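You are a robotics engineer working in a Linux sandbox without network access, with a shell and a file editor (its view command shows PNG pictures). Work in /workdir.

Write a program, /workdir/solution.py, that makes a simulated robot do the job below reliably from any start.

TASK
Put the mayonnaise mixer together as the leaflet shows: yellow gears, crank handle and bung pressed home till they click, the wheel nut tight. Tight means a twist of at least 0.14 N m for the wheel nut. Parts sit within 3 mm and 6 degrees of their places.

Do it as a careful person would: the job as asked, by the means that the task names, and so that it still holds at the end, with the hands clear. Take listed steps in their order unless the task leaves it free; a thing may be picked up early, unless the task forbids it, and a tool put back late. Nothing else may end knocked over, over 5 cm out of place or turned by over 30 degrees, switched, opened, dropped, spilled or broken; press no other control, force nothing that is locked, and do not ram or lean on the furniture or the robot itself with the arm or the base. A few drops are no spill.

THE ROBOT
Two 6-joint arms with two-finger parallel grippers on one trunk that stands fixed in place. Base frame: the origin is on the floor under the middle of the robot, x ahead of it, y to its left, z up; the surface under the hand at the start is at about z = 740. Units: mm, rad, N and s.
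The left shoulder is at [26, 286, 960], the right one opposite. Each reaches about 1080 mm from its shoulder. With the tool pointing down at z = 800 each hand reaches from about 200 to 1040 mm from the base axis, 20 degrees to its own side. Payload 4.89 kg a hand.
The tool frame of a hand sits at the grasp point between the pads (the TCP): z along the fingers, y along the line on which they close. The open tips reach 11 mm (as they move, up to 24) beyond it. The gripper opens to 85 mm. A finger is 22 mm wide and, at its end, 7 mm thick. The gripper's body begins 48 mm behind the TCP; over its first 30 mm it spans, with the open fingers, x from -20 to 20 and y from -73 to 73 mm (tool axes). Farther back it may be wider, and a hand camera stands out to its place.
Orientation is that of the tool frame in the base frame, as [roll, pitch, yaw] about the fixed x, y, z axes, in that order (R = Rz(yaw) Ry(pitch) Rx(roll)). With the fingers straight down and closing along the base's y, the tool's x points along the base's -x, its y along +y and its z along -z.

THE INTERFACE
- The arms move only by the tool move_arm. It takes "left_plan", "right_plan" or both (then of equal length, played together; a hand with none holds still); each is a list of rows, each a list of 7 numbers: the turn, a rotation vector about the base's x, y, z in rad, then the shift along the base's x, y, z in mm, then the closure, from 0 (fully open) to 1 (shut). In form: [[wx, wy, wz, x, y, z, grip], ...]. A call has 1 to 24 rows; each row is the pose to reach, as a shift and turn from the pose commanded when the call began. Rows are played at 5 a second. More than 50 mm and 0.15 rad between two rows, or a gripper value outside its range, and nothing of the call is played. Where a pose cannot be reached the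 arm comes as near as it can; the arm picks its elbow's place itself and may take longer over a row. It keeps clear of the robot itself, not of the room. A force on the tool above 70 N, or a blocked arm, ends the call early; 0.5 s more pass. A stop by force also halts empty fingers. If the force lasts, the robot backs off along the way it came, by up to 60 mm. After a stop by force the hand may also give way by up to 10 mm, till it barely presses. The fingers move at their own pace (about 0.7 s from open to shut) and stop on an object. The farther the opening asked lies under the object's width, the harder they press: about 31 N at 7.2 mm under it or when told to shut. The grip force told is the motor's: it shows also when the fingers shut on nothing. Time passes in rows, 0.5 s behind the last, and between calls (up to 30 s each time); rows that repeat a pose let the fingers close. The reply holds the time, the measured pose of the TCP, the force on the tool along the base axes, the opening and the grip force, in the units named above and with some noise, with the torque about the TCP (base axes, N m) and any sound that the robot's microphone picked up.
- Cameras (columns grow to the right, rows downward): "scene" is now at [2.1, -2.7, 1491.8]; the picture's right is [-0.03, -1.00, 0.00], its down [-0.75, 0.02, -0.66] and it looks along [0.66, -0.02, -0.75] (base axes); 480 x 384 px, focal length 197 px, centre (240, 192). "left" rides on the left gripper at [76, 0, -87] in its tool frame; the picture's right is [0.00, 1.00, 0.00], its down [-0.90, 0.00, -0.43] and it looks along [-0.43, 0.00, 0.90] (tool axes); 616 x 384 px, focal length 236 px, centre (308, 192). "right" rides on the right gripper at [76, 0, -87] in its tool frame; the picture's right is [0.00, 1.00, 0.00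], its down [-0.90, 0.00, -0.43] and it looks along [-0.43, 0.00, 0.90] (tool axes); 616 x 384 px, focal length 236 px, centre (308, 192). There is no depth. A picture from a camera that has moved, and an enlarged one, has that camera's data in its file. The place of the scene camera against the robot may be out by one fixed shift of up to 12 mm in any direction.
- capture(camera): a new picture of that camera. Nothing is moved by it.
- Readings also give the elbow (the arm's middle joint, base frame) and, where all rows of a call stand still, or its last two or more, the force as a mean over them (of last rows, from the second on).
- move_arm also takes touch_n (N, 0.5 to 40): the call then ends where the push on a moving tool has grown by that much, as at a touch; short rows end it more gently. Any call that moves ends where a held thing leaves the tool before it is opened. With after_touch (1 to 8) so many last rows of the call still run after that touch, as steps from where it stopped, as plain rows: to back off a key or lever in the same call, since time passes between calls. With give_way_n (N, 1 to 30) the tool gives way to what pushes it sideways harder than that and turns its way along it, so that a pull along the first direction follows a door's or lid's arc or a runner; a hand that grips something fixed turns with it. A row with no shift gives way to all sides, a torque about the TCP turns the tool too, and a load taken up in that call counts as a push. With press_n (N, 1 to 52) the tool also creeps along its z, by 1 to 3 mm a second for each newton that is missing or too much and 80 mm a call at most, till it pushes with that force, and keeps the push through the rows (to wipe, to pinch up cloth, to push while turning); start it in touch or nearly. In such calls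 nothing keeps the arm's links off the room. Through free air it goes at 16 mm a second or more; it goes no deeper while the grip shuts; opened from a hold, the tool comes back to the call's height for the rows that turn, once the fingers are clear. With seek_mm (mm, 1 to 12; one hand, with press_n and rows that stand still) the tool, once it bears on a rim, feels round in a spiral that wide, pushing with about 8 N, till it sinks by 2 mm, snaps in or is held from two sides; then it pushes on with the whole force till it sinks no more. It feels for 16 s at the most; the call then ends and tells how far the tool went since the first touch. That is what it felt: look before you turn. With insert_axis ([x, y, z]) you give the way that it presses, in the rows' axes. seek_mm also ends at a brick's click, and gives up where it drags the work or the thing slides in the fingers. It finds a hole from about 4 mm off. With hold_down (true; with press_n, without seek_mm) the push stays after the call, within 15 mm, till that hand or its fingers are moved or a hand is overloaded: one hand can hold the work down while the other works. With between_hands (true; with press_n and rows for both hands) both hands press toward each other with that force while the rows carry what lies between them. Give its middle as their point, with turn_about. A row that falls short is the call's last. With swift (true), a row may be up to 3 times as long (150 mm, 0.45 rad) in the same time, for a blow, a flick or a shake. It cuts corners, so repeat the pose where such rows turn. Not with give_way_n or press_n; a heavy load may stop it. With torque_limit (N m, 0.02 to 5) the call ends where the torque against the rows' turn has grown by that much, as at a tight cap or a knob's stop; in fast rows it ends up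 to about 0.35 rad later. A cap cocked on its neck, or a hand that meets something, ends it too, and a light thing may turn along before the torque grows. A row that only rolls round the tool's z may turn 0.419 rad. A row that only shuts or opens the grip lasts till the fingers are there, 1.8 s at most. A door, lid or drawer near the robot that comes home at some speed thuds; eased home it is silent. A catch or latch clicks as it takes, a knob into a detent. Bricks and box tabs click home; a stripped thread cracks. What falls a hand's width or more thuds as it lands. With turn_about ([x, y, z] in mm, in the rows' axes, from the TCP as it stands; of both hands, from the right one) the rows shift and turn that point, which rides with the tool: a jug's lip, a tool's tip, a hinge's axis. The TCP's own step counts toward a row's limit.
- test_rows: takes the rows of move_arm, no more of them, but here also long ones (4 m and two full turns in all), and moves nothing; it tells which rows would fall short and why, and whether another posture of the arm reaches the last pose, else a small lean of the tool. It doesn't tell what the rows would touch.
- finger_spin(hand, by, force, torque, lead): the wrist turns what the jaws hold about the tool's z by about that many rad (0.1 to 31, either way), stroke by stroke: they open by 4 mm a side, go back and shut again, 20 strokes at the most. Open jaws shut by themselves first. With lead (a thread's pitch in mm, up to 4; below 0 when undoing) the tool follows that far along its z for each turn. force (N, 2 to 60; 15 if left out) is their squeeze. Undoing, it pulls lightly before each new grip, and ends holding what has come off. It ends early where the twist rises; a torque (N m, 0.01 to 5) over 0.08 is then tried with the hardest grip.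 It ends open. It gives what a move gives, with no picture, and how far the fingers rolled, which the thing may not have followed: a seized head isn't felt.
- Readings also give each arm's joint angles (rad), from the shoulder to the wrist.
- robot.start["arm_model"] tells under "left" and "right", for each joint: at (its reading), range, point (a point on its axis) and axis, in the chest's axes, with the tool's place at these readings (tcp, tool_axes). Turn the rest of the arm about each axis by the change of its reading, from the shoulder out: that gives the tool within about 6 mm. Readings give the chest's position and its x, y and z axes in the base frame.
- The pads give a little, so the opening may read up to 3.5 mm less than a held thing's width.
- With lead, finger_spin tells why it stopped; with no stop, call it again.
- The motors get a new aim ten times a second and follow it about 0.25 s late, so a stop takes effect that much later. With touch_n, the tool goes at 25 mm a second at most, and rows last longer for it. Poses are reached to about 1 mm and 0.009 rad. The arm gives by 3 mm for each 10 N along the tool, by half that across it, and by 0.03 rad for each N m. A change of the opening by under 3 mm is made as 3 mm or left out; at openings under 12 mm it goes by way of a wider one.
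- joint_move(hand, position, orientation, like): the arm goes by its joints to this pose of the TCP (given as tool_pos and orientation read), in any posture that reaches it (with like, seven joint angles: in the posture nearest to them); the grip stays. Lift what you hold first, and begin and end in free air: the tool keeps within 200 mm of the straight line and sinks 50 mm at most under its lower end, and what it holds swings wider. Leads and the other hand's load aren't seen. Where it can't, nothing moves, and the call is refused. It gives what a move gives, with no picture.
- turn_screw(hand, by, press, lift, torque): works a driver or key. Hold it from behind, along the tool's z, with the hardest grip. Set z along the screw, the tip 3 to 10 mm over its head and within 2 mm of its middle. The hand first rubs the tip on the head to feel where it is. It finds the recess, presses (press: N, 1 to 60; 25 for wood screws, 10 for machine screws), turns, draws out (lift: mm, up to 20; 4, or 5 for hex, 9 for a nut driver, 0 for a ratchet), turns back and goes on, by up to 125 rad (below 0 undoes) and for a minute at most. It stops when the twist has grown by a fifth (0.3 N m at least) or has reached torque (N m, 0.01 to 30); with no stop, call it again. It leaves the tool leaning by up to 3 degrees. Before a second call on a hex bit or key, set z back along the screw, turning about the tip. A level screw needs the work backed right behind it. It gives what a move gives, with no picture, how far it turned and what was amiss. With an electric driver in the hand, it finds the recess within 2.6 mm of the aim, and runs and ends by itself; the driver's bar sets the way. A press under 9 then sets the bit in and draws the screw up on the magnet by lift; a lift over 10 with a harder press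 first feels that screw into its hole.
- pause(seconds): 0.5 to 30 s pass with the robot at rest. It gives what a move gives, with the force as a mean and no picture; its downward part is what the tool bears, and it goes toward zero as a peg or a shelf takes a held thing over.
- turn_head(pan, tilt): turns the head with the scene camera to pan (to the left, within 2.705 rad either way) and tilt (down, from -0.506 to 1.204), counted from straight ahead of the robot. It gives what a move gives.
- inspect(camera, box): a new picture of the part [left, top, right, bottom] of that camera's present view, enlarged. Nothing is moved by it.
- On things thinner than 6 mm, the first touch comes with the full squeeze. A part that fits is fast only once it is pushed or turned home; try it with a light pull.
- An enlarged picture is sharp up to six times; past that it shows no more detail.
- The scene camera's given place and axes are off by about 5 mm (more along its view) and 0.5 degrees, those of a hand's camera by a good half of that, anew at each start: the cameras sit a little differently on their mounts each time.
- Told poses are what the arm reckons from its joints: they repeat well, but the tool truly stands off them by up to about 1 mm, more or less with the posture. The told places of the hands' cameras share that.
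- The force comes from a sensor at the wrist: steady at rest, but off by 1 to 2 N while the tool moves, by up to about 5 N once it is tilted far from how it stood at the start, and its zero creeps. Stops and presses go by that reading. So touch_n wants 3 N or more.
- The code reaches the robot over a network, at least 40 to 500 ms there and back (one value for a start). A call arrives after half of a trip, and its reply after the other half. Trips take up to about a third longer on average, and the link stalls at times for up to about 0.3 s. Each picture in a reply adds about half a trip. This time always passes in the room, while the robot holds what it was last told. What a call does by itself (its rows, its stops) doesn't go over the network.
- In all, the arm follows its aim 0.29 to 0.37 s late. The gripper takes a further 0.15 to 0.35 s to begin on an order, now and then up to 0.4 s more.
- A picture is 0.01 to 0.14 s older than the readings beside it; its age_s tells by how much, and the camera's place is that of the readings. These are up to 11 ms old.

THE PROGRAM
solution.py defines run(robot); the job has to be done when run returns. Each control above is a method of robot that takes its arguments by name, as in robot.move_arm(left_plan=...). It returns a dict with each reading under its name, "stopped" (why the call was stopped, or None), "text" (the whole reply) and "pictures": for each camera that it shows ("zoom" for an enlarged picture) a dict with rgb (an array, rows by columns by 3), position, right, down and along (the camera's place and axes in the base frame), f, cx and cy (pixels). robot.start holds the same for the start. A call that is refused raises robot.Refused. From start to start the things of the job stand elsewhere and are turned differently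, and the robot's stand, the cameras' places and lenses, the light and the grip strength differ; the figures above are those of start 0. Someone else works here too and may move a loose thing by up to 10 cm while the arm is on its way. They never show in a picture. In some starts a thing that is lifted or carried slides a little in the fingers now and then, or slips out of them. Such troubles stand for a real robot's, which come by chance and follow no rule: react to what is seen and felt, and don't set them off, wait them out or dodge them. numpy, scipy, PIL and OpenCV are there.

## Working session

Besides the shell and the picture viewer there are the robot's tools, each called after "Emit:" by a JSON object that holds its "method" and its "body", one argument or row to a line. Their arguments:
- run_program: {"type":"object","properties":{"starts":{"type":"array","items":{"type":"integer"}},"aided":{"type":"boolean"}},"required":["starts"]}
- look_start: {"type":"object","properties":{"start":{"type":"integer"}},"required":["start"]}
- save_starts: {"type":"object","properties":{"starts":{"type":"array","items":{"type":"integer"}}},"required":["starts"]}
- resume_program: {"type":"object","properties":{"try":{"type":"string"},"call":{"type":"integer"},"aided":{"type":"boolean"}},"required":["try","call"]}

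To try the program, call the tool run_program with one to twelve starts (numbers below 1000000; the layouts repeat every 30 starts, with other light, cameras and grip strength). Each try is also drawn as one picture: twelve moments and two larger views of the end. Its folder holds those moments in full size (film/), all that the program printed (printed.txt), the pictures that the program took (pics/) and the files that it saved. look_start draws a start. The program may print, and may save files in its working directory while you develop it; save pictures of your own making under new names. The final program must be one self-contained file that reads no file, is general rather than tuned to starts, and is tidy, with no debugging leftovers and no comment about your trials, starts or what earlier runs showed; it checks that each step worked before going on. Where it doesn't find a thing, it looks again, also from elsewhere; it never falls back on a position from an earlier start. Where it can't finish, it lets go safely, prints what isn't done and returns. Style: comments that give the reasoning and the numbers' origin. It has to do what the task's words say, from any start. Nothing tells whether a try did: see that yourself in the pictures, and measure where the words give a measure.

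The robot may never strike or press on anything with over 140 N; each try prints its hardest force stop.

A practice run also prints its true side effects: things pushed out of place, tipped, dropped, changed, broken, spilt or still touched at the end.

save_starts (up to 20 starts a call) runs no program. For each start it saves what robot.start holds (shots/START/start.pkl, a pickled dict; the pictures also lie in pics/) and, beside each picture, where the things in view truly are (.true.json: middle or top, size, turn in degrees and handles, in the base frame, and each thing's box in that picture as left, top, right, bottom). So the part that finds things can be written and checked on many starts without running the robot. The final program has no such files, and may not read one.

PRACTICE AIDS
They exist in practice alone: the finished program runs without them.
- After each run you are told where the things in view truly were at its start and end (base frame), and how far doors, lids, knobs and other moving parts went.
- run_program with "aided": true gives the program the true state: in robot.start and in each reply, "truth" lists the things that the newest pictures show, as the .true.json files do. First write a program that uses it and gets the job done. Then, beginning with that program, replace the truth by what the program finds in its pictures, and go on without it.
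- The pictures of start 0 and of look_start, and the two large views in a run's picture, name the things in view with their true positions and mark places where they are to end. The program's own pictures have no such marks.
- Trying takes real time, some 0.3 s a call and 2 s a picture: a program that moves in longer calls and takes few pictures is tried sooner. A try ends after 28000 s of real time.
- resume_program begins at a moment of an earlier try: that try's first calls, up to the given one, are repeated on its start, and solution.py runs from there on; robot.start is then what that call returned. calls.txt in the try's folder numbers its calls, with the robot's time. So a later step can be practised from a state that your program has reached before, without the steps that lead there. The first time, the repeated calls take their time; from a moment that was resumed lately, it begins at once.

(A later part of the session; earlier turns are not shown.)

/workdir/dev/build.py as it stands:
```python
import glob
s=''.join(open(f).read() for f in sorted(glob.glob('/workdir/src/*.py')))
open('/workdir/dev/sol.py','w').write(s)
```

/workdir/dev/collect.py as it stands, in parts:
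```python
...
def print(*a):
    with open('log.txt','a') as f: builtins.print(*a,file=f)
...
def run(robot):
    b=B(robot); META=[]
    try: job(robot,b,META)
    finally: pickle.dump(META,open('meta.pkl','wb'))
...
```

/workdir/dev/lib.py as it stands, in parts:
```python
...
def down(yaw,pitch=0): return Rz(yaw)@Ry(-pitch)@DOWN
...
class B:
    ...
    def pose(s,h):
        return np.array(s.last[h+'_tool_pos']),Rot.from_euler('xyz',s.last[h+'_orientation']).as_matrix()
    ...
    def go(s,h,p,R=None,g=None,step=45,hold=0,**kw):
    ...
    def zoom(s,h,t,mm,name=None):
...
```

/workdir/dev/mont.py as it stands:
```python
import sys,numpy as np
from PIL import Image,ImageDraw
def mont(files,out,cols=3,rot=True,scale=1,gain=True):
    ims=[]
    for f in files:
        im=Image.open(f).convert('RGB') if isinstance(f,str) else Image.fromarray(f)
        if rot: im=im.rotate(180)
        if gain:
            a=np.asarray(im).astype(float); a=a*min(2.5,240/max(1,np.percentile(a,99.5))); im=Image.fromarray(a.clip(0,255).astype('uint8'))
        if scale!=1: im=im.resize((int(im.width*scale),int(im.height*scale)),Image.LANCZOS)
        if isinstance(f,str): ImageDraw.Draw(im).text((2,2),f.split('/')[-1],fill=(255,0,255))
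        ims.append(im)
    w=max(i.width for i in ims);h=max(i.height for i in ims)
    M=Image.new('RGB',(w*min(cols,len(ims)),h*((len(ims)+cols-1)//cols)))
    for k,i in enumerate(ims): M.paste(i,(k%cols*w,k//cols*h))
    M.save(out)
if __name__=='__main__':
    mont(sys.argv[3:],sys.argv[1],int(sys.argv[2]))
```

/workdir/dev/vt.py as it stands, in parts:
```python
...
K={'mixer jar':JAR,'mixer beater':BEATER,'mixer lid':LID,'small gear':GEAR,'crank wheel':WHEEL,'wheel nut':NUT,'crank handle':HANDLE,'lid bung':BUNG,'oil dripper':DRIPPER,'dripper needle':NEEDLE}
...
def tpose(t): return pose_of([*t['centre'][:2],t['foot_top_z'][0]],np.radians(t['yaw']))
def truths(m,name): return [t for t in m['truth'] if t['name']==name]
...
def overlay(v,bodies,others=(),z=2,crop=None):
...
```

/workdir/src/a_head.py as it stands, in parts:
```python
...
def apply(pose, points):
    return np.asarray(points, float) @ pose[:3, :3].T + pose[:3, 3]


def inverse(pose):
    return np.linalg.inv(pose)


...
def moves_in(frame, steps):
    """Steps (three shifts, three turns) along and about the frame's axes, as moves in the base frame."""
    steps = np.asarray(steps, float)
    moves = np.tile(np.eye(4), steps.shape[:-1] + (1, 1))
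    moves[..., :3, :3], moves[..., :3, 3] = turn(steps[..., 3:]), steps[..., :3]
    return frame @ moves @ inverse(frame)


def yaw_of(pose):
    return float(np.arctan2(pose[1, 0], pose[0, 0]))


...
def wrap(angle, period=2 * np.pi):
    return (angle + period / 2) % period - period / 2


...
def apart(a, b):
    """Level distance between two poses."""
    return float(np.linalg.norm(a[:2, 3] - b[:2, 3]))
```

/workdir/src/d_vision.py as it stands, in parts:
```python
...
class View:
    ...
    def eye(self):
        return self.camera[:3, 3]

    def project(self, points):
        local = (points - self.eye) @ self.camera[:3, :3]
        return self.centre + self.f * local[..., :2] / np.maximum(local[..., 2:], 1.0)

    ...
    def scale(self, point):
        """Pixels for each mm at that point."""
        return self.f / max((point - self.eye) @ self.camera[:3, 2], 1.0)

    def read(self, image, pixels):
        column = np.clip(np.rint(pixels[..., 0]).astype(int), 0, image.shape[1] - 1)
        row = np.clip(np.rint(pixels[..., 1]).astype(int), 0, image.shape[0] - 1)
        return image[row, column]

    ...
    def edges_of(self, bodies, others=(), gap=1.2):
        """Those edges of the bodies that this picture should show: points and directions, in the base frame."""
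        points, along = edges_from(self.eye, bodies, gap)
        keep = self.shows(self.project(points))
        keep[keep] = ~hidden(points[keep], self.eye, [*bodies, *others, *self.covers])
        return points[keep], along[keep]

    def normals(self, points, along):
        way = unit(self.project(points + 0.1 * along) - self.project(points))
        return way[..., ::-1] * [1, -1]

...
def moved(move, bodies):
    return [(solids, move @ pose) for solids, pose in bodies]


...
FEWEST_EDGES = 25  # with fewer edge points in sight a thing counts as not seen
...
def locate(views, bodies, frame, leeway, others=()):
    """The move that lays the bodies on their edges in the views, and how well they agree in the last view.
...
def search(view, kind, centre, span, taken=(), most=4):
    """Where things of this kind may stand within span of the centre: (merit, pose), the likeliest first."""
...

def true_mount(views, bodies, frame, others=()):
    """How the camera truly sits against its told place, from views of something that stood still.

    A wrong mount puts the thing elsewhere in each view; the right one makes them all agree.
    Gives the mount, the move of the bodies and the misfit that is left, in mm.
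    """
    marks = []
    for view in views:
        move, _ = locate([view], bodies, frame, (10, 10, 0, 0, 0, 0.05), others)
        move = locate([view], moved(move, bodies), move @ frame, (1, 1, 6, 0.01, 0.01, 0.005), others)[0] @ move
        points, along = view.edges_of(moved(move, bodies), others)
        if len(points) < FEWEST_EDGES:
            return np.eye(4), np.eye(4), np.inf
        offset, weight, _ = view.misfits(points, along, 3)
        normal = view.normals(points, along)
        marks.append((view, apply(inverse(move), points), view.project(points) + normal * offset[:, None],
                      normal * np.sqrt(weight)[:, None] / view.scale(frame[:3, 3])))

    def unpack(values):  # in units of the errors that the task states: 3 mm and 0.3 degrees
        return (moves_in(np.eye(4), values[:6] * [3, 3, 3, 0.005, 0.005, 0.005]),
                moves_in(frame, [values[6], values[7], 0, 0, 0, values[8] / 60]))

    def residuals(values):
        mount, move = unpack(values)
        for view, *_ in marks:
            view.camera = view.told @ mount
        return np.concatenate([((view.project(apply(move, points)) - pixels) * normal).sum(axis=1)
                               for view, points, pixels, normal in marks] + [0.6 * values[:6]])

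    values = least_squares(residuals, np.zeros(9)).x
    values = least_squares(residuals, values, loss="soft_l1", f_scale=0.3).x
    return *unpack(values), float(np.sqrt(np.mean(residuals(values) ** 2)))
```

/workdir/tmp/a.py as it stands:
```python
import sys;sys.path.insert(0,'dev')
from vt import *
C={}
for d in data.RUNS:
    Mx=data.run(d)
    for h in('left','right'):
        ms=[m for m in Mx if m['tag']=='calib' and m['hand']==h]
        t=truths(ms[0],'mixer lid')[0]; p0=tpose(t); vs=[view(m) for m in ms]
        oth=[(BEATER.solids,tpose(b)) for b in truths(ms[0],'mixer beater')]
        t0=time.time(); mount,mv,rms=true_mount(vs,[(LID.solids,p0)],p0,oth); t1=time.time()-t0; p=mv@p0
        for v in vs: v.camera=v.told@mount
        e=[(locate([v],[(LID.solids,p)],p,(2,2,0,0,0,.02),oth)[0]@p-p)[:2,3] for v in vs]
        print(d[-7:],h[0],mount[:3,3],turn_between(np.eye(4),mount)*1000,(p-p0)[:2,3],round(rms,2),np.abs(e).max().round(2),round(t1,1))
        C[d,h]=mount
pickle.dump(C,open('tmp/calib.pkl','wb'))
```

```bash
cd /workdir && python - <<'E'
s=open('src/d_vision.py').read()
a=s.index('def true_mount')
s=s[:a]+'''def true_mount(views, bodies, frame, others=()):
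    """How the camera truly sits against its told place, from views of something that stood still.

    A wrong mount puts the thing elsewhere in each view; the right one makes them all agree.
    Gives the mount, the move of the bodies and the largest misfit of a view, in mm.
    """
    def take(values):  # the mount counts in units of the errors that the task states: 3 mm and 0.3 degrees
        mount = moves_in(np.eye(4), values[:6] * [3, 3, 3, 0.005, 0.005, 0.005])
        for view in views:
            view.camera = view.told @ mount
        return mount, moves_in(frame, [values[6], values[7], 0, 0, 0, values[8] / 60])

    def misfits(values):
        move = take(values)[1]
        return [((view.project(apply(move, points)) - pixels) * normal).sum(axis=1) for view, points, pixels, normal in marks]

    values = np.zeros(9)
    for leeways in ([(10, 10, 0, 0, 0, 0.05), (2, 2, 9, 0, 0, 0.01)], [(1, 1, 1, 0, 0, 0.01)]):
        marks = []
        for view in views:
            move = take(values)[1]
            for leeway in leeways:
                move = locate([view], moved(move, bodies), move @ frame, leeway, others)[0] @ move
            points, along = view.edges_of(moved(move, bodies), others)
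            if len(points) < FEWEST_EDGES:
                return np.eye(4), np.eye(4), np.inf
            offset, weight, _ = view.misfits(points, along, 2.5)
            normal = view.normals(points, along)
            marks.append((view, apply(inverse(move), points), view.project(points) + normal * offset[:, None],
                          normal * np.sqrt(weight)[:, None] / view.scale(frame[:3, 3])))
        values = least_squares(lambda trial: np.concatenate([*misfits(trial), 2 * trial[:6]]), values).x
    return *take(values), max(float(np.sqrt(np.mean(misfit ** 2))) for misfit in misfits(values))
'''
open('src/d_vision.py','w').write(s)
E
python tmp/a.py | awk '{printf "%s%s", $0, (NR%2?"  |  ":"\n")}' | tr -s ' '
```

```text
_start1 l [ 2.3 0.78 -0.39] [ 4.53 -0.87 -0.89] [ 0.23 -0.01] 0.22 0.29 2.6 | _start1 r [-0.25 -2.02 0.42] [-3.91 -3.74 -1.53] [-0.24 -0.26] 0.23 0.16 2.7
_start2 l [ 0.99 -0.01 0.14] [0.73 1.76 0.65] [-0.3 0.31] 0.19 0.13 2.3 | _start2 r [-2.96 -1.81 6.01] [-7.95 -1.95 -0.12] [ 0.7 -0.55] 0.17 0.09 2.4
_start3 l [ 2.74 2.06 -0.27] [-1.3 -1.3 -1.11] [-0.77 -0.51] 0.19 0.12 2.4 | _start3 r [ 2.85 -1.37 4.81] [-0.15 -0.08 -0.54] [ 0.17 -0.58] 0.18 0.1 2.3
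_start4 l [-1.78 1.37 -2.45] [-0.3 -1.16 -3.32] [-0.57 0.28] 0.17 0.08 2.9 | _start4 r [ 4.74 0.84 -3.76] [5.03 4.81 1.51] [-0.5 0.15] 0.24 0.25 2.6
_start5 l [ 0.68 2.73 -0.07] [0.34 1.64 0.66] [0.85 1.36] 0.2 0.18 2.8 | _start5 r [1.19 2.48 6.71] [ 0.95 -1.37 -0.94] [-0.15 1.06] 0.22 0.21 2.5
_start6 l [ 2.22 -1.22 3.07] [ 2.87 -1.87 -1.11] [-0.4 -0.37] 0.17 0.13 2.8 | _start6 r [ 0.27 1.46 -2.38] [-1.6 5.57 2.38] [0.91 0.54] 0.21 0.19 2.8
_start7 l [-0.28 -0.17 -3.56] [-1. 0.77 0.48] [ 0.48 -1.03] 0.17 0.1 2.5 | _start7 r [ 0.54 0.03 -4.07] [-0.15 4.24 1.94] [0.24 0.21] 0.18 0.09 2.4
_start8 l [-1.24 -0.47 -4.97] [0.64 0.12 0.15] [-0.39 0.18] 0.18 0.09 2.6 | _start8 r [ 0.51 -2.81 -4.27] [-6.11 -0.93 -0.82] [ 0.16 -0.24] 0.31 0.32 3.0
_start9 l [-0.83 0.77 -2.11] [ 0.19 -0.98 -0.22] [ 0.45 -0.31] 0.19 0.11 3.1 | _start9 r [-3.17 -1.68 -3.04] [-0.88 -2.25 -0.54] [0.18 0.08] 0.21 0.18 2.7
start10 l [ 0.82 0.54 -0.89] [ 1.52 -2.8 -1.69] [ 0.58 -0.17] 0.17 0.11 2.6 | start10 r [-0.42 -0.46 -0.1 ] [-3.35 -0.72 -0.12] [0.89 0.26] 0.21 0.17 3.9
start11 l [-1.72 2.24 -4.78] [-4.5 2. 1.15] [-0.27 -0.57] 0.19 0.14 2.6 | start11 r [-3.71 -1.4 -2.23] [-1.83 -2.15 -0.76] [-0.02 -0.07] 0.2 0.16 2.5
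start12 l [ 0.76 -1.44 1.87] [-4.12 4.23 1.34] [-0.57 0.12] 0.21 0.22 2.5 | start12 r [-2.4 0.07 0.64] [ 5.93 -4.74 -1.36] [-0.09 -0.68] 0.24 0.19 3.1
start13 l [ 3.99 -4.27 -0.66] [ 1.26 0.47 -0.04] [-0.83 0.13] 0.19 0.15 2.6 | start13 r [-0.58 2.21 -5.41] [-5.39 1.25 0.75] [-1.04 0.84] 0.21 0.15 2.4
start14 l [ 2.23 0.63 -0.7 ] [-3.1 3.9 1.28] [-0.12 0.45] 0.2 0.2 2.9 | start14 r [-2.04 3.6 5.69] [-1.76 -1.09 -0.41] [-0.06 -0.58] 0.2 0.14 2.7
start30 l [-3.77 -0.96 6.5 ] [ 2.02 -1.23 0.3 ] [0.21 0.58] 0.17 0.07 2.9 | start30 r [ 1.24 -0.79 0.39] [-3.6 0.83 0.05] [ 0.13 -0.08] 0.18 0.05 3.0
start31 l [-0.12 -2.19 -2.82] [-2.51 1.69 -1.5 ] [ 0.16 -0.52] 0.19 0.12 2.8 | start31 r [-0.32 -1. 1.38] [-0.26 0.58 0.6 ] [ 0.8 -0.33] 0.2 0.14 2.7
start32 l [ 2.61 -0.78 -0.91] [ 2.55 -0.79 -0.52] [-1.16 -0.1 ] 0.19 0.08 2.3 | start32 r [-2.16 -0.66 1. ] [ 2.43 -2.41 -1.11] [-0.75 1.03] 0.2 0.13 2.7
start33 l [-0.25 3.25 -4.78] [-4.51 0.03 -3.37] [0.18 0.74] 0.2 0.14 2.8 | start33 r [ 0.94 1.32 -4.95] [ 3.65 -2.75 -1.67] [-0.79 -0. ] 0.2 0.13 2.6
```

```bash
cd /workdir && cat > tmp/f.py <<'E'
import sys;sys.path.insert(0,'dev')
from vt import *
res={}
for d in data.RUNS[int(sys.argv[1])::2]:
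    Mx=data.run(d)
    for i,c,span,names in ((0,(670,350),230,['mixer lid','mixer beater']),(1,(660,-290),230,['small gear','crank wheel','oil dripper','lid bung','dripper needle','crank handle','wheel nut']),(2,(660,0),170,['mixer jar'])):
        m=Mx[i]; v=view(m); taken=[]
        for n in names:
            t0=time.time(); f=search(v,K[n],c,span,taken); t1=time.time()-t0
            T=[tpose(t) for t in truths(m,n)]; k=len(T)
            ok=[min(apart(p,t) for t in T) for _,p in f]
            yaw=np.degrees(wrap(yaw_of(f[0][1])-yaw_of(T[0]),K[n].period or 1e-9)) if f else 0
            res.setdefault(n,[]).append('%s:%s/%s%s'%(d.split('start')[1],','.join('%.2f%s'%(s,'' if e<9 else '!') for (s,_),e in zip(f[:k],ok)),'%.2f'%f[k][0] if len(f)>k else '-','' if abs(yaw)<5 else '(y%.0f)'%yaw))
            res.setdefault(n+' t',[]).append(t1)
            taken+=[(p[:2,3],35) for _,p in f[:k]]
for n in K: print(n,'%.1fs'%np.mean(res[n+' t']),' '.join(res[n]))
E
python tmp/f.py 0 > tmp/o0 & python tmp/f.py 1 > tmp/o1; wait; cat tmp/o0 tmp/o1
```

```text
mixer jar 3.7s 1:0.92/0.74 3:1.05/0.89 5:0.95/0.78 7:1.10/0.96 9:1.10/0.86 11:0.99/0.82 13:0.93/0.76 30:1.00/0.81 32:0.89/0.75
mixer beater 1.0s 1:0.72!,0.63!/0.62(y10) 3:0.57!,0.56!/0.53(y29) 5:0.63!,0.55!/0.50(y23) 7:0.66!,0.61!/0.60(y-31) 9:0.65!,0.65!/0.52(y-26) 11:0.64!,0.60!/0.58(y29) 13:0.64!,0.50!/0.48 30:0.61!,0.60!/0.47(y21) 32:0.61!,0.59!/0.55
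mixer lid 9.4s 1:0.99/0.55 3:1.03/0.61 5:1.03/0.59 7:1.03/0.60 9:1.05/0.63 11:1.03/0.63 13:1.01/0.60 30:1.02/0.62 32:1.06/0.58
small gear 0.4s 1:0.84,0.69/0.27 3:0.87,0.86/- 5:0.71,0.70/-(y-5) 7:0.82,0.66/0.26 9:0.92,0.80/- 11:0.82,0.80/- 13:0.79,0.77/- 30:0.89,0.76/0.35 32:0.84,0.65/-
crank wheel 1.1s 1:0.62/-(y17) 3:0.71/0.37 5:0.67/0.32(y-162) 7:0.64/-(y-108) 9:0.73/-(y-108) 11:0.65/-(y18) 13:0.66/-(y18) 30:0.72/- 32:0.62/-(y-144)
wheel nut 0.8s 1:0.92!/0.88 3:1.08!/0.95 5:0.87!/0.81 7:1.07!/0.74 9:0.73!/0.68 11:0.90!/0.69 13:0.94/0.91 30:0.90!/0.86 32:1.11!/0.75
crank handle 0.3s 1:1.01/0.85 3:1.08/0.87 5:0.91/0.78 7:1.20/0.86 9:1.15/0.74 11:1.03/0.78 13:1.08/0.77 30:1.02/0.81 32:1.16/0.86
lid bung 0.1s 1:0.94/- 3:1.07/- 5:0.72/- 7:1.15/- 9:1.10/- 11:1.00/- 13:1.00!/- 30:0.90/- 32:1.04/0.30
oil dripper 0.2s 1:1.06/0.22 3:1.12/0.39 5:1.01/- 7:1.00/- 9:1.09/0.49 11:1.11/- 13:1.11!/- 30:1.10/- 32:1.06/0.67
dripper needle 0.5s 1:0.71/0.70 3:0.69!/0.67 5:0.71!/0.68 7:0.87!/0.65 9:0.69/0.67 11:0.73/0.68 13:0.70!/0.69 30:0.69/0.67 32:0.73!/0.68
mixer jar 3.7s 2:0.93/0.80 4:1.13/0.91 6:1.08/0.89 8:0.93/0.74 10:1.06/0.83 12:1.03/0.82 14:1.07/0.86 31:0.94/0.77 33:0.97/0.80
mixer beater 1.0s 2:0.55!,0.52!/0.48(y20) 4:0.65!,0.62!/0.53(y12) 6:0.72!,0.64!/0.62(y-21) 8:0.73!,0.67!/0.62(y26) 10:0.64!,0.58!/0.57(y42) 12:0.66!,0.63!/0.52(y-17) 14:0.73!,0.66!/0.61(y-10) 31:0.58!,0.48!/0.47(y-41) 33:0.62!,0.57!/0.48(y-21)
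mixer lid 8.4s 2:1.04/0.63 4:1.00/0.59 6:1.05/0.64 8:1.02/0.57 10:1.04/0.63 12:1.04/0.60 14:1.02/0.54 31:1.03/0.60 33:0.93/0.60
small gear 0.5s 2:0.92,0.87/0.15 4:0.82,0.62!/0.25 6:0.71,0.68/- 8:0.70,0.70/- 10:0.87,0.79/0.35 12:0.82,0.79/- 14:0.90,0.76/0.32 31:0.83,0.75/- 33:0.85,0.84/0.16
crank wheel 1.4s 2:0.76/- 4:0.73/0.34 6:0.73/0.34 8:0.61/-(y-70) 10:0.76/0.23 12:0.65/- 14:0.69/0.29 31:0.66/-(y18) 33:0.72/0.32
wheel nut 0.7s 2:0.96!/0.72 4:0.85!/0.70 6:0.91!/0.75 8:1.00!/0.72 10:0.94!/0.83 12:1.03!/0.96 14:0.97/0.88 31:0.90!/0.81 33:1.00!/0.97
crank handle 0.3s 2:1.09/0.72 4:0.99/0.80 6:1.10/0.71 8:0.85!/0.74 10:0.96!/0.93 12:1.02/0.80 14:0.97!/0.89 31:1.01/0.89 33:1.08/0.89
lid bung 0.1s 2:1.09/- 4:0.94/- 6:0.95/- 8:1.03/- 10:1.11/- 12:0.90/- 14:1.02/- 31:0.87/- 33:1.04/-
oil dripper 0.2s 2:1.14/- 4:1.18/- 6:1.06/- 8:0.94/0.69 10:1.12/- 12:1.09/0.27 14:1.09/0.46 31:1.08/0.34 33:1.08/-
dripper needle 0.4s 2:0.62/0.59 4:0.66!/0.64 6:0.69/0.62 8:0.99!/0.67 10:0.85!/0.71 12:0.66!/0.63 14:0.86!/0.77 31:0.70/0.65 33:0.71!/0.66
```

```bash
cd /workdir && cat > dev/collect2.py <<'E'
def run(robot):
    b=B(robot); META=[]
    def note(r,h,tag):
        p=r['pictures'].get('zoom') or r['pictures'][h]
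        META.append(dict(tag=tag,hand=h,pic={k:v for k,v in p.items() if k!='rgb'},pose=b.pose(h),width=b.last[h+'_width'],truth=r['truth']))
    for h,c in(('left',(660,350)),('right',(660,-290))):
        b.go(h,[600,c[1],1120],down(0),0,hold=1); note(robot.capture(camera=h),h,'survey')
        for dx in(-130,0,130):
            for dy in(-100,100):
                note(b.zoom(h,[c[0]+dx,c[1]+dy,770],170),h,'tile')
    pickle.dump(META,open('meta.pkl','wb'))
E
cat dev/lib.py dev/collect2.py > solution.py
```

```text
(no output)
```

Emit:
{"method": "run_program", "body": {
  "starts": [0,1,2,3,4,5,6,7,8,9,10,12],
  "aided": true
}}

```text
start 0: the program ran to its end; ended at 7 s after 16 calls; force stops 0; side effects: none; picture: runs/011_start0/film.png
truly, at the start (base frame, mm): mixer jar middle [685.0, -4.0, 786.0], turned 97.0 degrees; mixer beater middle [554.0, 364.0, 795.0], turned -85.0 degrees; mixer beater middle [563.0, 264.0, 795.0], turned -85.0 degrees; mixer lid middle [719.0, 318.0, 768.0], turned -85.0 degrees; crank wheel middle [636.0, -280.0, 755.0], turned -82.0 degrees; oil dripper middle [743.0, -255.0, 775.0], turned -82.0 degrees; dripper needle middle [753.0, -324.0, 784.0], turned -82.0 degrees; small gear middle [532.0, -295.0, 755.0], turned -82.0 degrees; small gear middle [546.0, -394.0, 755.0], turned -82.0 degrees; wheel nut middle [647.0, -360.0, 751.0], turned -82.0 degrees; crank handle middle [655.0, -419.0, 760.0], turned -82.0 degrees; lid bung middle [763.0, -394.0, 758.0], turned -82.0 degrees; whisk tray middle [659.0, 313.0, 751.0], turned -85.0 degrees; gear tray middle [649.0, -339.0, 753.0], turned -82.0 degrees; mixer leaflet middle [937.0, -47.0, 873.0], turned -90.0 degrees
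truly, at the end (base frame, mm): mixer jar middle [685.0, -4.0, 786.0], turned 97.0 degrees; mixer beater middle [554.0, 364.0, 795.0], turned -85.0 degrees; mixer beater middle [563.0, 264.0, 795.0], turned -85.0 degrees; mixer lid middle [719.0, 318.0, 768.0], turned -85.0 degrees; crank wheel middle [636.0, -280.0, 755.0], turned -82.0 degrees; oil dripper middle [743.0, -255.0, 775.0], turned -82.0 degrees; dripper needle middle [753.0, -324.0, 784.0], turned -82.0 degrees; small gear middle [532.0, -295.0, 755.0], turned -82.0 degrees; small gear middle [546.0, -394.0, 755.0], turned -82.0 degrees; wheel nut middle [647.0, -360.0, 751.0], turned -82.0 degrees; crank handle middle [655.0, -419.0, 760.0], turned -82.0 degrees; lid bung middle [763.0, -394.0, 758.0], turned -82.0 degrees; whisk tray middle [659.0, 313.0, 751.0], turned -85.0 degrees; gear tray middle [649.0, -339.0, 753.0], turned -82.0 degrees

start 1: the program ran to its end; ended at 7 s after 16 calls; force stops 0; side effects: none; picture: runs/011_start1/film.png
truly, at the start (base frame, mm): mixer jar middle [722.0, -90.0, 786.0], turned 30.0 degrees; mixer beater middle [658.0, 387.0, 795.0], turned -99.0 degrees; mixer beater middle [642.0, 288.0, 795.0], turned -99.0 degrees; mixer lid middle [806.0, 303.0, 768.0], turned -99.0 degrees; crank wheel middle [690.0, -283.0, 755.0], turned -86.0 degrees; oil dripper middle [799.0, -265.0, 775.0], turned -86.0 degrees; dripper needle middle [804.0, -335.0, 784.0], turned -86.0 degrees; small gear middle [585.0, -290.0, 755.0], turned -86.0 degrees; small gear middle [592.0, -390.0, 755.0], turned -86.0 degrees; wheel nut middle [695.0, -362.0, 751.0], turned -86.0 degrees; crank handle middle [700.0, -422.0, 760.0], turned -86.0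 degrees; lid bung middle [809.0, -405.0, 758.0], turned -86.0 degrees; gear tray middle [699.0, -342.0, 753.0], turned -86.0 degrees; whisk tray middle [747.0, 312.0, 751.0], turned -99.0 degrees
truly, at the end (base frame, mm): mixer jar middle [722.0, -90.0, 786.0], turned 30.0 degrees; mixer beater middle [658.0, 387.0, 795.0], turned -99.0 degrees; mixer beater middle [642.0, 288.0, 795.0], turned -99.0 degrees; mixer lid middle [806.0, 303.0, 768.0], turned -99.0 degrees; crank wheel middle [690.0, -283.0, 755.0], turned -86.0 degrees; oil dripper middle [799.0, -265.0, 775.0], turned -86.0 degrees; dripper needle middle [804.0, -335.0, 784.0], turned -86.0 degrees; small gear middle [585.0, -290.0, 755.0], turned -86.0 degrees; small gear middle [592.0, -390.0, 755.0], turned -86.0 degrees; wheel nut middle [695.0, -362.0, 751.0], turned -86.0 degrees; crank handle middle [700.0, -422.0, 760.0], turned -86.0 degrees; lid bung middle [809.0, -405.0, 758.0], turned -86.0 degrees; gear tray middle [699.0, -342.0, 753.0], turned -86.0 degrees; whisk tray middle [747.0, 312.0, 751.0], turned -99.0 degrees

start 2: the program ran to its end; ended at 5 s after 16 calls; force stops 0; side effects: none; picture: runs/011_start2/film.png
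truly, at the start (base frame, mm): mixer jar middle [721.0, -14.0, 786.0], turned -26.0 degrees; mixer beater middle [554.0, 378.0, 795.0], turned -91.0 degrees; mixer beater middle [552.0, 278.0, 795.0], turned -91.0 degrees; mixer lid middle [713.0, 314.0, 768.0], turned -91.0 degrees; crank wheel middle [636.0, -223.0, 755.0], turned -90.0 degrees; oil dripper middle [746.0, -213.0, 775.0], turned -90.0 degrees; dripper needle middle [746.0, -283.0, 784.0], turned -90.0 degrees; small gear middle [531.0, -224.0, 755.0], turned -90.0 degrees; small gear middle [531.0, -324.0, 755.0], turned -90.0 degrees; wheel nut middle [636.0, -303.0, 751.0], turned -90.0 degrees; crank handle middle [637.0, -363.0, 760.0], turned -90.0 degrees; lid bung middle [747.0, -353.0, 758.0], turned -90.0 degrees; whisk tray middle [653.0, 316.0, 751.0], turned -91.0 degrees; gear tray middle [641.0, -283.0, 753.0], turned -90.0 degrees; mixer leaflet middle [948.0, -8.0, 873.0], turned -89.0 degrees
truly, at the end (base frame, mm): mixer jar middle [721.0, -14.0, 786.0], turned -26.0 degrees; mixer beater middle [554.0, 378.0, 795.0], turned -91.0 degrees; mixer beater middle [552.0, 278.0, 795.0], turned -91.0 degrees; mixer lid middle [713.0, 314.0, 768.0], turned -91.0 degrees; crank wheel middle [636.0, -223.0, 755.0], turned -90.0 degrees; oil dripper middle [746.0, -213.0, 775.0], turned -90.0 degrees; dripper needle middle [746.0, -283.0, 784.0], turned -90.0 degrees; small gear middle [531.0, -224.0, 755.0], turned -90.0 degrees; small gear middle [531.0, -324.0, 755.0], turned -90.0 degrees; wheel nut middle [636.0, -303.0, 751.0], turned -90.0 degrees; crank handle middle [637.0, -363.0, 760.0], turned -90.0 degrees; lid bung middle [747.0, -353.0, 758.0], turned -90.0 degrees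; gear tray middle [641.0, -283.0, 753.0], turned -90.0 degrees; whisk tray middle [653.0, 316.0, 751.0], turned -91.0 degrees

start 3: the program ran to its end; ended at 12 s after 16 calls; force stops 0; side effects: none; picture: runs/011_start3/film.png
truly, at the start (base frame, mm): mixer jar middle [633.0, -14.0, 786.0], turned 121.0 degrees; mixer beater middle [602.0, 386.0, 795.0], turned -91.0 degrees; mixer beater middle [600.0, 286.0, 795.0], turned -91.0 degrees; mixer lid middle [761.0, 323.0, 768.0], turned -91.0 degrees; crank wheel middle [646.0, -273.0, 755.0], turned -92.0 degrees; oil dripper middle [757.0, -267.0, 775.0], turned -92.0 degrees; dripper needle middle [755.0, -337.0, 784.0], turned -92.0 degrees; small gear middle [542.0, -270.0, 755.0], turned -92.0 degrees; small gear middle [538.0, -370.0, 755.0], turned -92.0 degrees; wheel nut middle [644.0, -353.0, 751.0], turned -92.0 degrees; crank handle middle [642.0, -413.0, 760.0], turned -92.0 degrees; lid bung middle [752.0, -407.0, 758.0], turned -92.0 degrees; gear tray middle [650.0, -333.0, 753.0], turned -92.0 degrees; whisk tray middle [701.0, 324.0, 751.0], turned -91.0 degrees; mixer leaflet middle [935.0, -38.0, 873.0], turned -91.0 degrees
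truly, at the end (base frame, mm): mixer jar middle [633.0, -14.0, 786.0], turned 121.0 degrees; mixer beater middle [602.0, 386.0, 795.0], turned -91.0 degrees; mixer beater middle [600.0, 286.0, 795.0], turned -91.0 degrees; mixer lid middle [761.0, 323.0, 768.0], turned -91.0 degrees; crank wheel middle [646.0, -273.0, 755.0], turned -92.0 degrees; oil dripper middle [757.0, -267.0, 775.0], turned -92.0 degrees; dripper needle middle [755.0, -337.0, 784.0], turned -92.0 degrees; small gear middle [542.0, -270.0, 755.0], turned -92.0 degrees; small gear middle [538.0, -370.0, 755.0], turned -92.0 degrees; wheel nut middle [644.0, -353.0, 751.0], turned -92.0 degrees; crank handle middle [642.0, -413.0, 760.0], turned -92.0 degrees; lid bung middle [752.0, -407.0, 758.0], turned -92.0 degrees; gear tray middle [650.0, -333.0, 753.0], turned -92.0 degrees; whisk tray middle [701.0, 324.0, 751.0], turned -91.0 degrees

start 4: the program ran to its end; ended at 8 s after 16 calls; force stops 0; side effects: none; picture: runs/011_start4/film.png
truly, at the start (base frame, mm): mixer jar middle [628.0, 29.0, 786.0], turned 1.0 degrees; mixer beater middle [527.0, 311.0, 795.0], turned -77.0 degrees; mixer beater middle [550.0, 213.0, 795.0], turned -77.0 degrees; mixer lid middle [697.0, 289.0, 768.0], turned -77.0 degrees; crank wheel middle [641.0, -295.0, 755.0], turned -91.0 degrees; oil dripper middle [752.0, -286.0, 775.0], turned -91.0 degrees; dripper needle middle [751.0, -356.0, 784.0], turned -91.0 degrees; small gear middle [536.0, -293.0, 755.0], turned -91.0 degrees; small gear middle [535.0, -393.0, 755.0], turned -91.0 degrees; wheel nut middle [640.0, -375.0, 751.0], turned -91.0 degrees; crank handle middle [639.0, -435.0, 760.0], turned -91.0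 degrees; lid bung middle [750.0, -426.0, 758.0], turned -91.0 degrees; whisk tray middle [638.0, 275.0, 751.0], turned -77.0 degrees; gear tray middle [646.0, -355.0, 753.0], turned -91.0 degrees
truly, at the end (base frame, mm): mixer jar middle [628.0, 29.0, 786.0], turned 1.0 degrees; mixer beater middle [527.0, 311.0, 795.0], turned -77.0 degrees; mixer beater middle [550.0, 213.0, 795.0], turned -77.0 degrees; mixer lid middle [697.0, 289.0, 768.0], turned -77.0 degrees; crank wheel middle [641.0, -295.0, 755.0], turned -91.0 degrees; oil dripper middle [752.0, -286.0, 775.0], turned -91.0 degrees; dripper needle middle [751.0, -356.0, 784.0], turned -91.0 degrees; small gear middle [536.0, -293.0, 755.0], turned -91.0 degrees; small gear middle [535.0, -393.0, 755.0], turned -91.0 degrees; wheel nut middle [640.0, -375.0, 751.0], turned -91.0 degrees; crank handle middle [639.0, -435.0, 760.0], turned -91.0 degrees; lid bung middle [750.0, -426.0, 758.0], turned -91.0 degrees; gear tray middle [646.0, -355.0, 753.0], turned -91.0 degrees; whisk tray middle [638.0, 275.0, 751.0], turned -77.0 degrees

start 5: the program ran to its end; ended at 11 s after 16 calls; force stops 0; side effects: none; picture: runs/011_start5/film.png
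truly, at the start (base frame, mm): mixer jar middle [719.0, 1.0, 786.0], turned -117.0 degrees; mixer beater middle [615.0, 358.0, 795.0], turned -90.0 degrees; mixer beater middle [615.0, 258.0, 795.0], turned -90.0 degrees; mixer lid middle [775.0, 299.0, 768.0], turned -90.0 degrees; crank wheel middle [710.0, -290.0, 755.0], turned -93.0 degrees; oil dripper middle [820.0, -287.0, 775.0], turned -93.0 degrees; dripper needle middle [816.0, -357.0, 784.0], turned -93.0 degrees; small gear middle [605.0, -284.0, 755.0], turned -93.0 degrees; small gear middle [599.0, -384.0, 755.0], turned -93.0 degrees; wheel nut middle [705.0, -370.0, 751.0], turned -93.0 degrees; crank handle middle [702.0, -430.0, 760.0], turned -93.0 degrees; lid bung middle [812.0, -426.0, 758.0], turned -93.0 degrees; gear tray middle [711.0, -351.0, 753.0], turned -93.0 degrees; whisk tray middle [715.0, 299.0, 751.0], turned -90.0 degrees
truly, at the end (base frame, mm): mixer jar middle [719.0, 1.0, 786.0], turned -117.0 degrees; mixer beater middle [615.0, 358.0, 795.0], turned -90.0 degrees; mixer beater middle [615.0, 258.0, 795.0], turned -90.0 degrees; mixer lid middle [775.0, 299.0, 768.0], turned -90.0 degrees; crank wheel middle [710.0, -290.0, 755.0], turned -93.0 degrees; oil dripper middle [820.0, -287.0, 775.0], turned -93.0 degrees; dripper needle middle [816.0, -357.0, 784.0], turned -93.0 degrees; small gear middle [605.0, -284.0, 755.0], turned -93.0 degrees; small gear middle [599.0, -384.0, 755.0], turned -93.0 degrees; wheel nut middle [705.0, -370.0, 751.0], turned -93.0 degrees; crank handle middle [702.0, -430.0, 760.0], turned -93.0 degrees; lid bung middle [812.0, -426.0, 758.0], turned -93.0 degrees; whisk tray middle [715.0, 299.0, 751.0], turned -90.0 degrees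; gear tray middle [711.0, -351.0, 753.0], turned -93.0 degrees

start 6: the program ran to its end; ended at 6 s after 16 calls; force stops 0; side effects: none; picture: runs/011_start6/film.png
truly, at the start (base frame, mm): mixer jar middle [689.0, 69.0, 786.0], turned 56.0 degrees; mixer beater middle [555.0, 405.0, 795.0], turned -92.0 degrees; mixer beater middle [552.0, 305.0, 795.0], turned -92.0 degrees; mixer lid middle [713.0, 340.0, 768.0], turned -92.0 degrees; crank wheel middle [649.0, -223.0, 755.0], turned -90.0 degrees; oil dripper middle [759.0, -212.0, 775.0], turned -90.0 degrees; dripper needle middle [760.0, -282.0, 784.0], turned -90.0 degrees; small gear middle [544.0, -224.0, 755.0], turned -90.0 degrees; small gear middle [545.0, -324.0, 755.0], turned -90.0 degrees; wheel nut middle [650.0, -303.0, 751.0], turned -90.0 degrees; crank handle middle [650.0, -363.0, 760.0], turned -90.0 degrees; lid bung middle [760.0, -352.0, 758.0], turned -90.0 degrees; whisk tray middle [653.0, 342.0, 751.0], turned -92.0 degrees; gear tray middle [655.0, -283.0, 753.0], turned -90.0 degrees; mixer leaflet middle [941.0, 58.0, 873.0], turned -91.0 degrees
truly, at the end (base frame, mm): mixer jar middle [689.0, 69.0, 786.0], turned 56.0 degrees; mixer beater middle [555.0, 405.0, 795.0], turned -92.0 degrees; mixer beater middle [552.0, 305.0, 795.0], turned -92.0 degrees; mixer lid middle [713.0, 340.0, 768.0], turned -92.0 degrees; crank wheel middle [649.0, -223.0, 755.0], turned -90.0 degrees; oil dripper middle [759.0, -212.0, 775.0], turned -90.0 degrees; dripper needle middle [760.0, -282.0, 784.0], turned -90.0 degrees; small gear middle [544.0, -224.0, 755.0], turned -90.0 degrees; small gear middle [545.0, -324.0, 755.0], turned -90.0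 degrees; wheel nut middle [650.0, -303.0, 751.0], turned -90.0 degrees; crank handle middle [650.0, -363.0, 760.0], turned -90.0 degrees; lid bung middle [760.0, -352.0, 758.0], turned -90.0 degrees; whisk tray middle [653.0, 342.0, 751.0], turned -92.0 degrees; gear tray middle [655.0, -283.0, 753.0], turned -90.0 degrees

start 7: the program ran to its end; ended at 5 s after 16 calls; force stops 0; side effects: none; picture: runs/011_start7/film.png
truly, at the start (base frame, mm): mixer jar middle [567.0, 58.0, 786.0], turned 155.0 degrees; mixer beater middle [486.0, 381.0, 795.0], turned -80.0 degrees; mixer beater middle [502.0, 283.0, 795.0], turned -80.0 degrees; mixer lid middle [653.0, 349.0, 768.0], turned -80.0 degrees; crank wheel middle [603.0, -222.0, 755.0], turned -92.0 degrees; oil dripper middle [713.0, -216.0, 775.0], turned -92.0 degrees; dripper needle middle [711.0, -286.0, 784.0], turned -92.0 degrees; small gear middle [498.0, -218.0, 755.0], turned -92.0 degrees; small gear middle [494.0, -318.0, 755.0], turned -92.0 degrees; wheel nut middle [600.0, -302.0, 751.0], turned -92.0 degrees; crank handle middle [598.0, -362.0, 760.0], turned -92.0 degrees; gear tray middle [606.0, -282.0, 753.0], turned -92.0 degrees; whisk tray middle [594.0, 339.0, 751.0], turned -80.0 degrees; mixer leaflet middle [893.0, -15.0, 873.0], turned -89.0 degrees
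truly, at the end (base frame, mm): mixer jar middle [567.0, 58.0, 786.0], turned 155.0 degrees; mixer beater middle [486.0, 381.0, 795.0], turned -80.0 degrees; mixer beater middle [502.0, 283.0, 795.0], turned -80.0 degrees; mixer lid middle [653.0, 349.0, 768.0], turned -80.0 degrees; crank wheel middle [603.0, -222.0, 755.0], turned -92.0 degrees; oil dripper middle [713.0, -216.0, 775.0], turned -92.0 degrees; dripper needle middle [711.0, -286.0, 784.0], turned -92.0 degrees; small gear middle [498.0, -218.0, 755.0], turned -92.0 degrees; small gear middle [494.0, -318.0, 755.0], turned -92.0 degrees; wheel nut middle [600.0, -302.0, 751.0], turned -92.0 degrees; crank handle middle [598.0, -362.0, 760.0], turned -92.0 degrees; lid bung middle [708.0, -356.0, 758.0], turned -92.0 degrees; whisk tray middle [594.0, 339.0, 751.0], turned -80.0 degrees; gear tray middle [606.0, -282.0, 753.0], turned -92.0 degrees

start 8: the program ran to its end; ended at 7 s after 16 calls; force stops 0; side effects: none; picture: runs/011_start8/film.png
truly, at the start (base frame, mm): mixer jar middle [643.0, 109.0, 786.0], turned -42.0 degrees; mixer beater middle [542.0, 496.0, 795.0], turned -92.0 degrees; mixer beater middle [538.0, 396.0, 795.0], turned -92.0 degrees; mixer lid middle [700.0, 430.0, 768.0], turned -92.0 degrees; crank wheel middle [593.0, -122.0, 755.0], turned -92.0 degrees; oil dripper middle [703.0, -116.0, 775.0], turned -92.0 degrees; dripper needle middle [701.0, -186.0, 784.0], turned -92.0 degrees; small gear middle [488.0, -118.0, 755.0], turned -92.0 degrees; small gear middle [484.0, -218.0, 755.0], turned -92.0 degrees; wheel nut middle [590.0, -202.0, 751.0], turned -92.0 degrees; crank handle middle [588.0, -262.0, 760.0], turned -92.0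 degrees; lid bung middle [698.0, -256.0, 758.0], turned -92.0 degrees; gear tray middle [596.0, -182.0, 753.0], turned -92.0 degrees; whisk tray middle [640.0, 432.0, 751.0], turned -92.0 degrees; mixer leaflet middle [888.0, 52.0, 873.0], turned -88.0 degrees
truly, at the end (base frame, mm): mixer jar middle [643.0, 109.0, 786.0], turned -42.0 degrees; mixer beater middle [542.0, 496.0, 795.0], turned -92.0 degrees; mixer beater middle [538.0, 396.0, 795.0], turned -92.0 degrees; mixer lid middle [700.0, 430.0, 768.0], turned -92.0 degrees; crank wheel middle [593.0, -122.0, 755.0], turned -92.0 degrees; oil dripper middle [703.0, -116.0, 775.0], turned -92.0 degrees; dripper needle middle [701.0, -186.0, 784.0], turned -92.0 degrees; small gear middle [488.0, -118.0, 755.0], turned -92.0 degrees; small gear middle [484.0, -218.0, 755.0], turned -92.0 degrees; wheel nut middle [590.0, -202.0, 751.0], turned -92.0 degrees; crank handle middle [588.0, -262.0, 760.0], turned -92.0 degrees; lid bung middle [698.0, -256.0, 758.0], turned -92.0 degrees; whisk tray middle [640.0, 432.0, 751.0], turned -92.0 degrees; gear tray middle [596.0, -182.0, 753.0], turned -92.0 degrees

start 9: the program ran to its end; ended at 10 s after 16 calls; force stops 0; side effects: none; picture: runs/011_start9/film.png
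truly, at the start (base frame, mm): mixer jar middle [585.0, 46.0, 786.0], turned 72.0 degrees; mixer beater middle [559.0, 477.0, 795.0], turned -85.0 degrees; mixer beater middle [567.0, 378.0, 795.0], turned -85.0 degrees; mixer lid middle [723.0, 430.0, 768.0], turned -85.0 degrees; crank wheel middle [623.0, -232.0, 755.0], turned -93.0 degrees; oil dripper middle [733.0, -228.0, 775.0], turned -93.0 degrees; dripper needle middle [729.0, -298.0, 784.0], turned -93.0 degrees; small gear middle [518.0, -225.0, 755.0], turned -93.0 degrees; small gear middle [512.0, -325.0, 755.0], turned -93.0 degrees; wheel nut middle [618.0, -311.0, 751.0], turned -93.0 degrees; crank handle middle [615.0, -371.0, 760.0], turned -93.0 degrees; lid bung middle [725.0, -368.0, 758.0], turned -93.0 degrees; gear tray middle [624.0, -292.0, 753.0], turned -93.0 degrees; whisk tray middle [664.0, 426.0, 751.0], turned -85.0 degrees; mixer leaflet middle [877.0, 64.0, 873.0], turned -89.0 degrees
truly, at the end (base frame, mm): mixer jar middle [585.0, 46.0, 786.0], turned 72.0 degrees; mixer beater middle [559.0, 477.0, 795.0], turned -85.0 degrees; mixer beater middle [567.0, 378.0, 795.0], turned -85.0 degrees; mixer lid middle [723.0, 430.0, 768.0], turned -85.0 degrees; crank wheel middle [623.0, -232.0, 755.0], turned -93.0 degrees; oil dripper middle [733.0, -228.0, 775.0], turned -93.0 degrees; dripper needle middle [729.0, -298.0, 784.0], turned -93.0 degrees; small gear middle [518.0, -225.0, 755.0], turned -93.0 degrees; small gear middle [512.0, -325.0, 755.0], turned -93.0 degrees; wheel nut middle [618.0, -311.0, 751.0], turned -93.0 degrees; crank handle middle [615.0, -371.0, 760.0], turned -93.0 degrees; lid bung middle [725.0, -368.0, 758.0], turned -93.0 degrees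; gear tray middle [624.0, -292.0, 753.0], turned -93.0 degrees; whisk tray middle [664.0, 426.0, 751.0], turned -85.0 degrees

start 10: the program ran to its end; ended at 8 s after 16 calls; force stops 0; side effects: none; picture: runs/011_start10/film.png
truly, at the start (base frame, mm): mixer jar middle [615.0, -2.0, 786.0], turned -118.0 degrees; mixer beater middle [488.0, 434.0, 795.0], turned -84.0 degrees; mixer beater middle [498.0, 334.0, 795.0], turned -84.0 degrees; mixer lid middle [653.0, 390.0, 768.0], turned -84.0 degrees; crank wheel middle [605.0, -184.0, 755.0], turned -90.0 degrees; oil dripper middle [715.0, -173.0, 775.0], turned -89.0 degrees; dripper needle middle [716.0, -243.0, 784.0], turned -90.0 degrees; small gear middle [500.0, -185.0, 755.0], turned -90.0 degrees; small gear middle [501.0, -285.0, 755.0], turned -90.0 degrees; wheel nut middle [606.0, -264.0, 751.0], turned -90.0 degrees; crank handle middle [607.0, -324.0, 760.0], turned -90.0 degrees; lid bung middle [717.0, -313.0, 758.0], turned -90.0 degrees; gear tray middle [611.0, -244.0, 753.0], turned -90.0 degrees; whisk tray middle [593.0, 384.0, 751.0], turned -84.0 degrees; mixer leaflet middle [899.0, 74.0, 873.0], turned -89.0 degrees
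truly, at the end (base frame, mm): mixer jar middle [615.0, -2.0, 786.0], turned -118.0 degrees; mixer beater middle [488.0, 434.0, 795.0], turned -84.0 degrees; mixer beater middle [498.0, 334.0, 795.0], turned -84.0 degrees; mixer lid middle [653.0, 390.0, 768.0], turned -84.0 degrees; crank wheel middle [605.0, -184.0, 755.0], turned -90.0 degrees; oil dripper middle [715.0, -173.0, 775.0], turned -89.0 degrees; dripper needle middle [716.0, -243.0, 784.0], turned -90.0 degrees; small gear middle [500.0, -185.0, 755.0], turned -90.0 degrees; small gear middle [501.0, -285.0, 755.0], turned -90.0 degrees; wheel nut middle [606.0, -264.0, 751.0], turned -90.0 degrees; crank handle middle [607.0, -324.0, 760.0], turned -90.0 degrees; lid bung middle [717.0, -313.0, 758.0], turned -90.0 degrees; whisk tray middle [593.0, 384.0, 751.0], turned -84.0 degrees; gear tray middle [611.0, -244.0, 753.0], turned -90.0 degrees

start 12: the program ran to its end; ended at 5 s after 16 calls; force stops 0; side effects: none; picture: runs/011_start12/film.png
truly, at the start (base frame, mm): mixer jar middle [694.0, 20.0, 786.0], turned -172.0 degrees; mixer beater middle [562.0, 349.0, 795.0], turned -92.0 degrees; mixer beater middle [558.0, 249.0, 795.0], turned -92.0 degrees; mixer lid middle [719.0, 282.0, 768.0], turned -92.0 degrees; crank wheel middle [689.0, -231.0, 755.0], turned -92.0 degrees; oil dripper middle [799.0, -224.0, 775.0], turned -92.0 degrees; dripper needle middle [797.0, -294.0, 784.0], turned -92.0 degrees; small gear middle [584.0, -227.0, 755.0], turned -92.0 degrees; small gear middle [580.0, -327.0, 755.0], turned -92.0 degrees; wheel nut middle [686.0, -311.0, 751.0], turned -92.0 degrees; crank handle middle [684.0, -371.0, 760.0], turned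 -92.0 degrees; lid bung middle [794.0, -364.0, 758.0], turned -92.0 degrees; gear tray middle [692.0, -291.0, 753.0], turned -92.0 degrees; whisk tray middle [659.0, 285.0, 751.0], turned -92.0 degrees
truly, at the end (base frame, mm): mixer jar middle [694.0, 20.0, 786.0], turned -172.0 degrees; mixer beater middle [562.0, 349.0, 795.0], turned -92.0 degrees; mixer beater middle [558.0, 249.0, 795.0], turned -92.0 degrees; mixer lid middle [719.0, 282.0, 768.0], turned -92.0 degrees; crank wheel middle [689.0, -231.0, 755.0], turned -92.0 degrees; oil dripper middle [799.0, -224.0, 775.0], turned -92.0 degrees; dripper needle middle [797.0, -294.0, 784.0], turned -92.0 degrees; small gear middle [584.0, -227.0, 755.0], turned -92.0 degrees; small gear middle [580.0, -327.0, 755.0], turned -92.0 degrees; wheel nut middle [686.0, -311.0, 751.0], turned -92.0 degrees; crank handle middle [684.0, -371.0, 760.0], turned -92.0 degrees; lid bung middle [794.0, -364.0, 758.0], turned -92.0 degrees; whisk tray middle [659.0, 285.0, 751.0], turned -92.0 degrees; gear tray middle [692.0, -291.0, 753.0], turned -92.0 degrees
```

```bash
cd /workdir
cat > tmp/f.py <<'E'
import sys;sys.path.insert(0,'dev')
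from vt import *
res={}; bad=[]
for d in sorted(glob.glob('runs/011_*'))[int(sys.argv[1])::2]:
    Mx=data.run(d)
    for ms,c,names in ((Mx[:7],(660,350),['mixer beater']),(Mx[7:],(660,-290),['dripper needle','crank handle','wheel nut'])):
        vs=[view(m) for m in ms[1:]]; cs=[(c[0]+dx,c[1]+dy) for dx in(-130,0,130) for dy in(-100,100)]
        taken=[(tpose(t)[:2,3],r) for n,r in (('small gear',35),('crank wheel',45),('oil dripper',33),('lid bung',22),('mixer lid',60)) for t in truths(ms[0],n)]
        for n in names:
            t0=time.time(); g=sorted([(s,p,v) for v,cc in zip(vs,cs) for s,p in search(v,K[n],cc,130,taken,most=3)],key=lambda a:-a[0]); t1=time.time()-t0
            f=[]
            for a in g:
                if all(apart(a[1],b[1])>15 for b in f): f.append(a)
            T=[tpose(t) for t in truths(ms[0],n)]; k=len(T)
            ok=[min(apart(p,t) for t in T) for _,p,_ in f]
            res.setdefault(n,[]).append('%s:%s'%(d.split('start')[1],','.join('%.2f%s'%(a[0],'' if e<12 else '!') for a,e in zip(f[:k+1],ok))))
            res.setdefault(n+' t',[]).append(t1)
            bad+=[overlay(a[2],[(K[n].solids,a[1])],z=1.5,crop=(200,200)) for a,e in zip(f,ok) if e>12][:1]
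            taken+=[(t[:2,3],20) for t in T]
for n in K:
    if n in res: print(n,'%.1fs'%np.mean(res[n+' t']),' '.join(res[n]))
mont(bad,'tmp/m%s.png'%sys.argv[1],8,gain=False)
E
python tmp/f.py 0 > tmp/o0 & python tmp/f.py 1 > tmp/o1; wait; cat tmp/o0 tmp/o1
```

```text
mixer beater 3.0s 0:0.56,0.51,0.47! 10:0.71,0.63!,0.53! 2:0.54,0.50!,0.46! 4:0.78,0.60!,0.60! 6:0.67!,0.58,0.37 8:0.70,0.58!,0.48!
wheel nut 1.3s 0:0.89,0.65! 10:0.67,0.66! 2:0.71,0.66! 4:0.69,0.61! 6:0.73,0.64! 8:0.83,0.71!
crank handle 0.8s 0:1.05,0.66! 10:1.11,0.55! 2:1.09,0.55! 4:1.09,0.74! 6:1.01,0.59! 8:1.05,0.64!
dripper needle 1.1s 0:0.99,0.61! 10:0.97,0.43! 2:1.02,0.40! 4:0.99,0.51! 6:1.02,0.44! 8:0.90,0.83!
mixer beater 2.9s 1:0.65!,0.55,0.50! 12:0.90!,0.60!,0.56! 3:0.68!,0.65,0.64 5:0.79!,0.78,0.63! 7:0.63,0.47!,0.43! 9:0.69,0.67!,0.64
wheel nut 1.3s 1:0.74!,0.67! 12:0.67,0.64! 3:0.70!,0.61! 5:0.84,0.72! 7:0.87,0.71! 9:0.62!,0.62
crank handle 0.7s 1:1.08,0.72! 12:1.05,0.59! 3:1.09,0.60! 5:1.03,0.55! 7:1.14,0.87! 9:1.12,0.57!
dripper needle 1.3s 1:1.01,0.53! 12:0.99,0.45! 3:0.96,0.45! 5:1.03,0.48! 7:1.01,0.81! 9:1.04,0.45!
```

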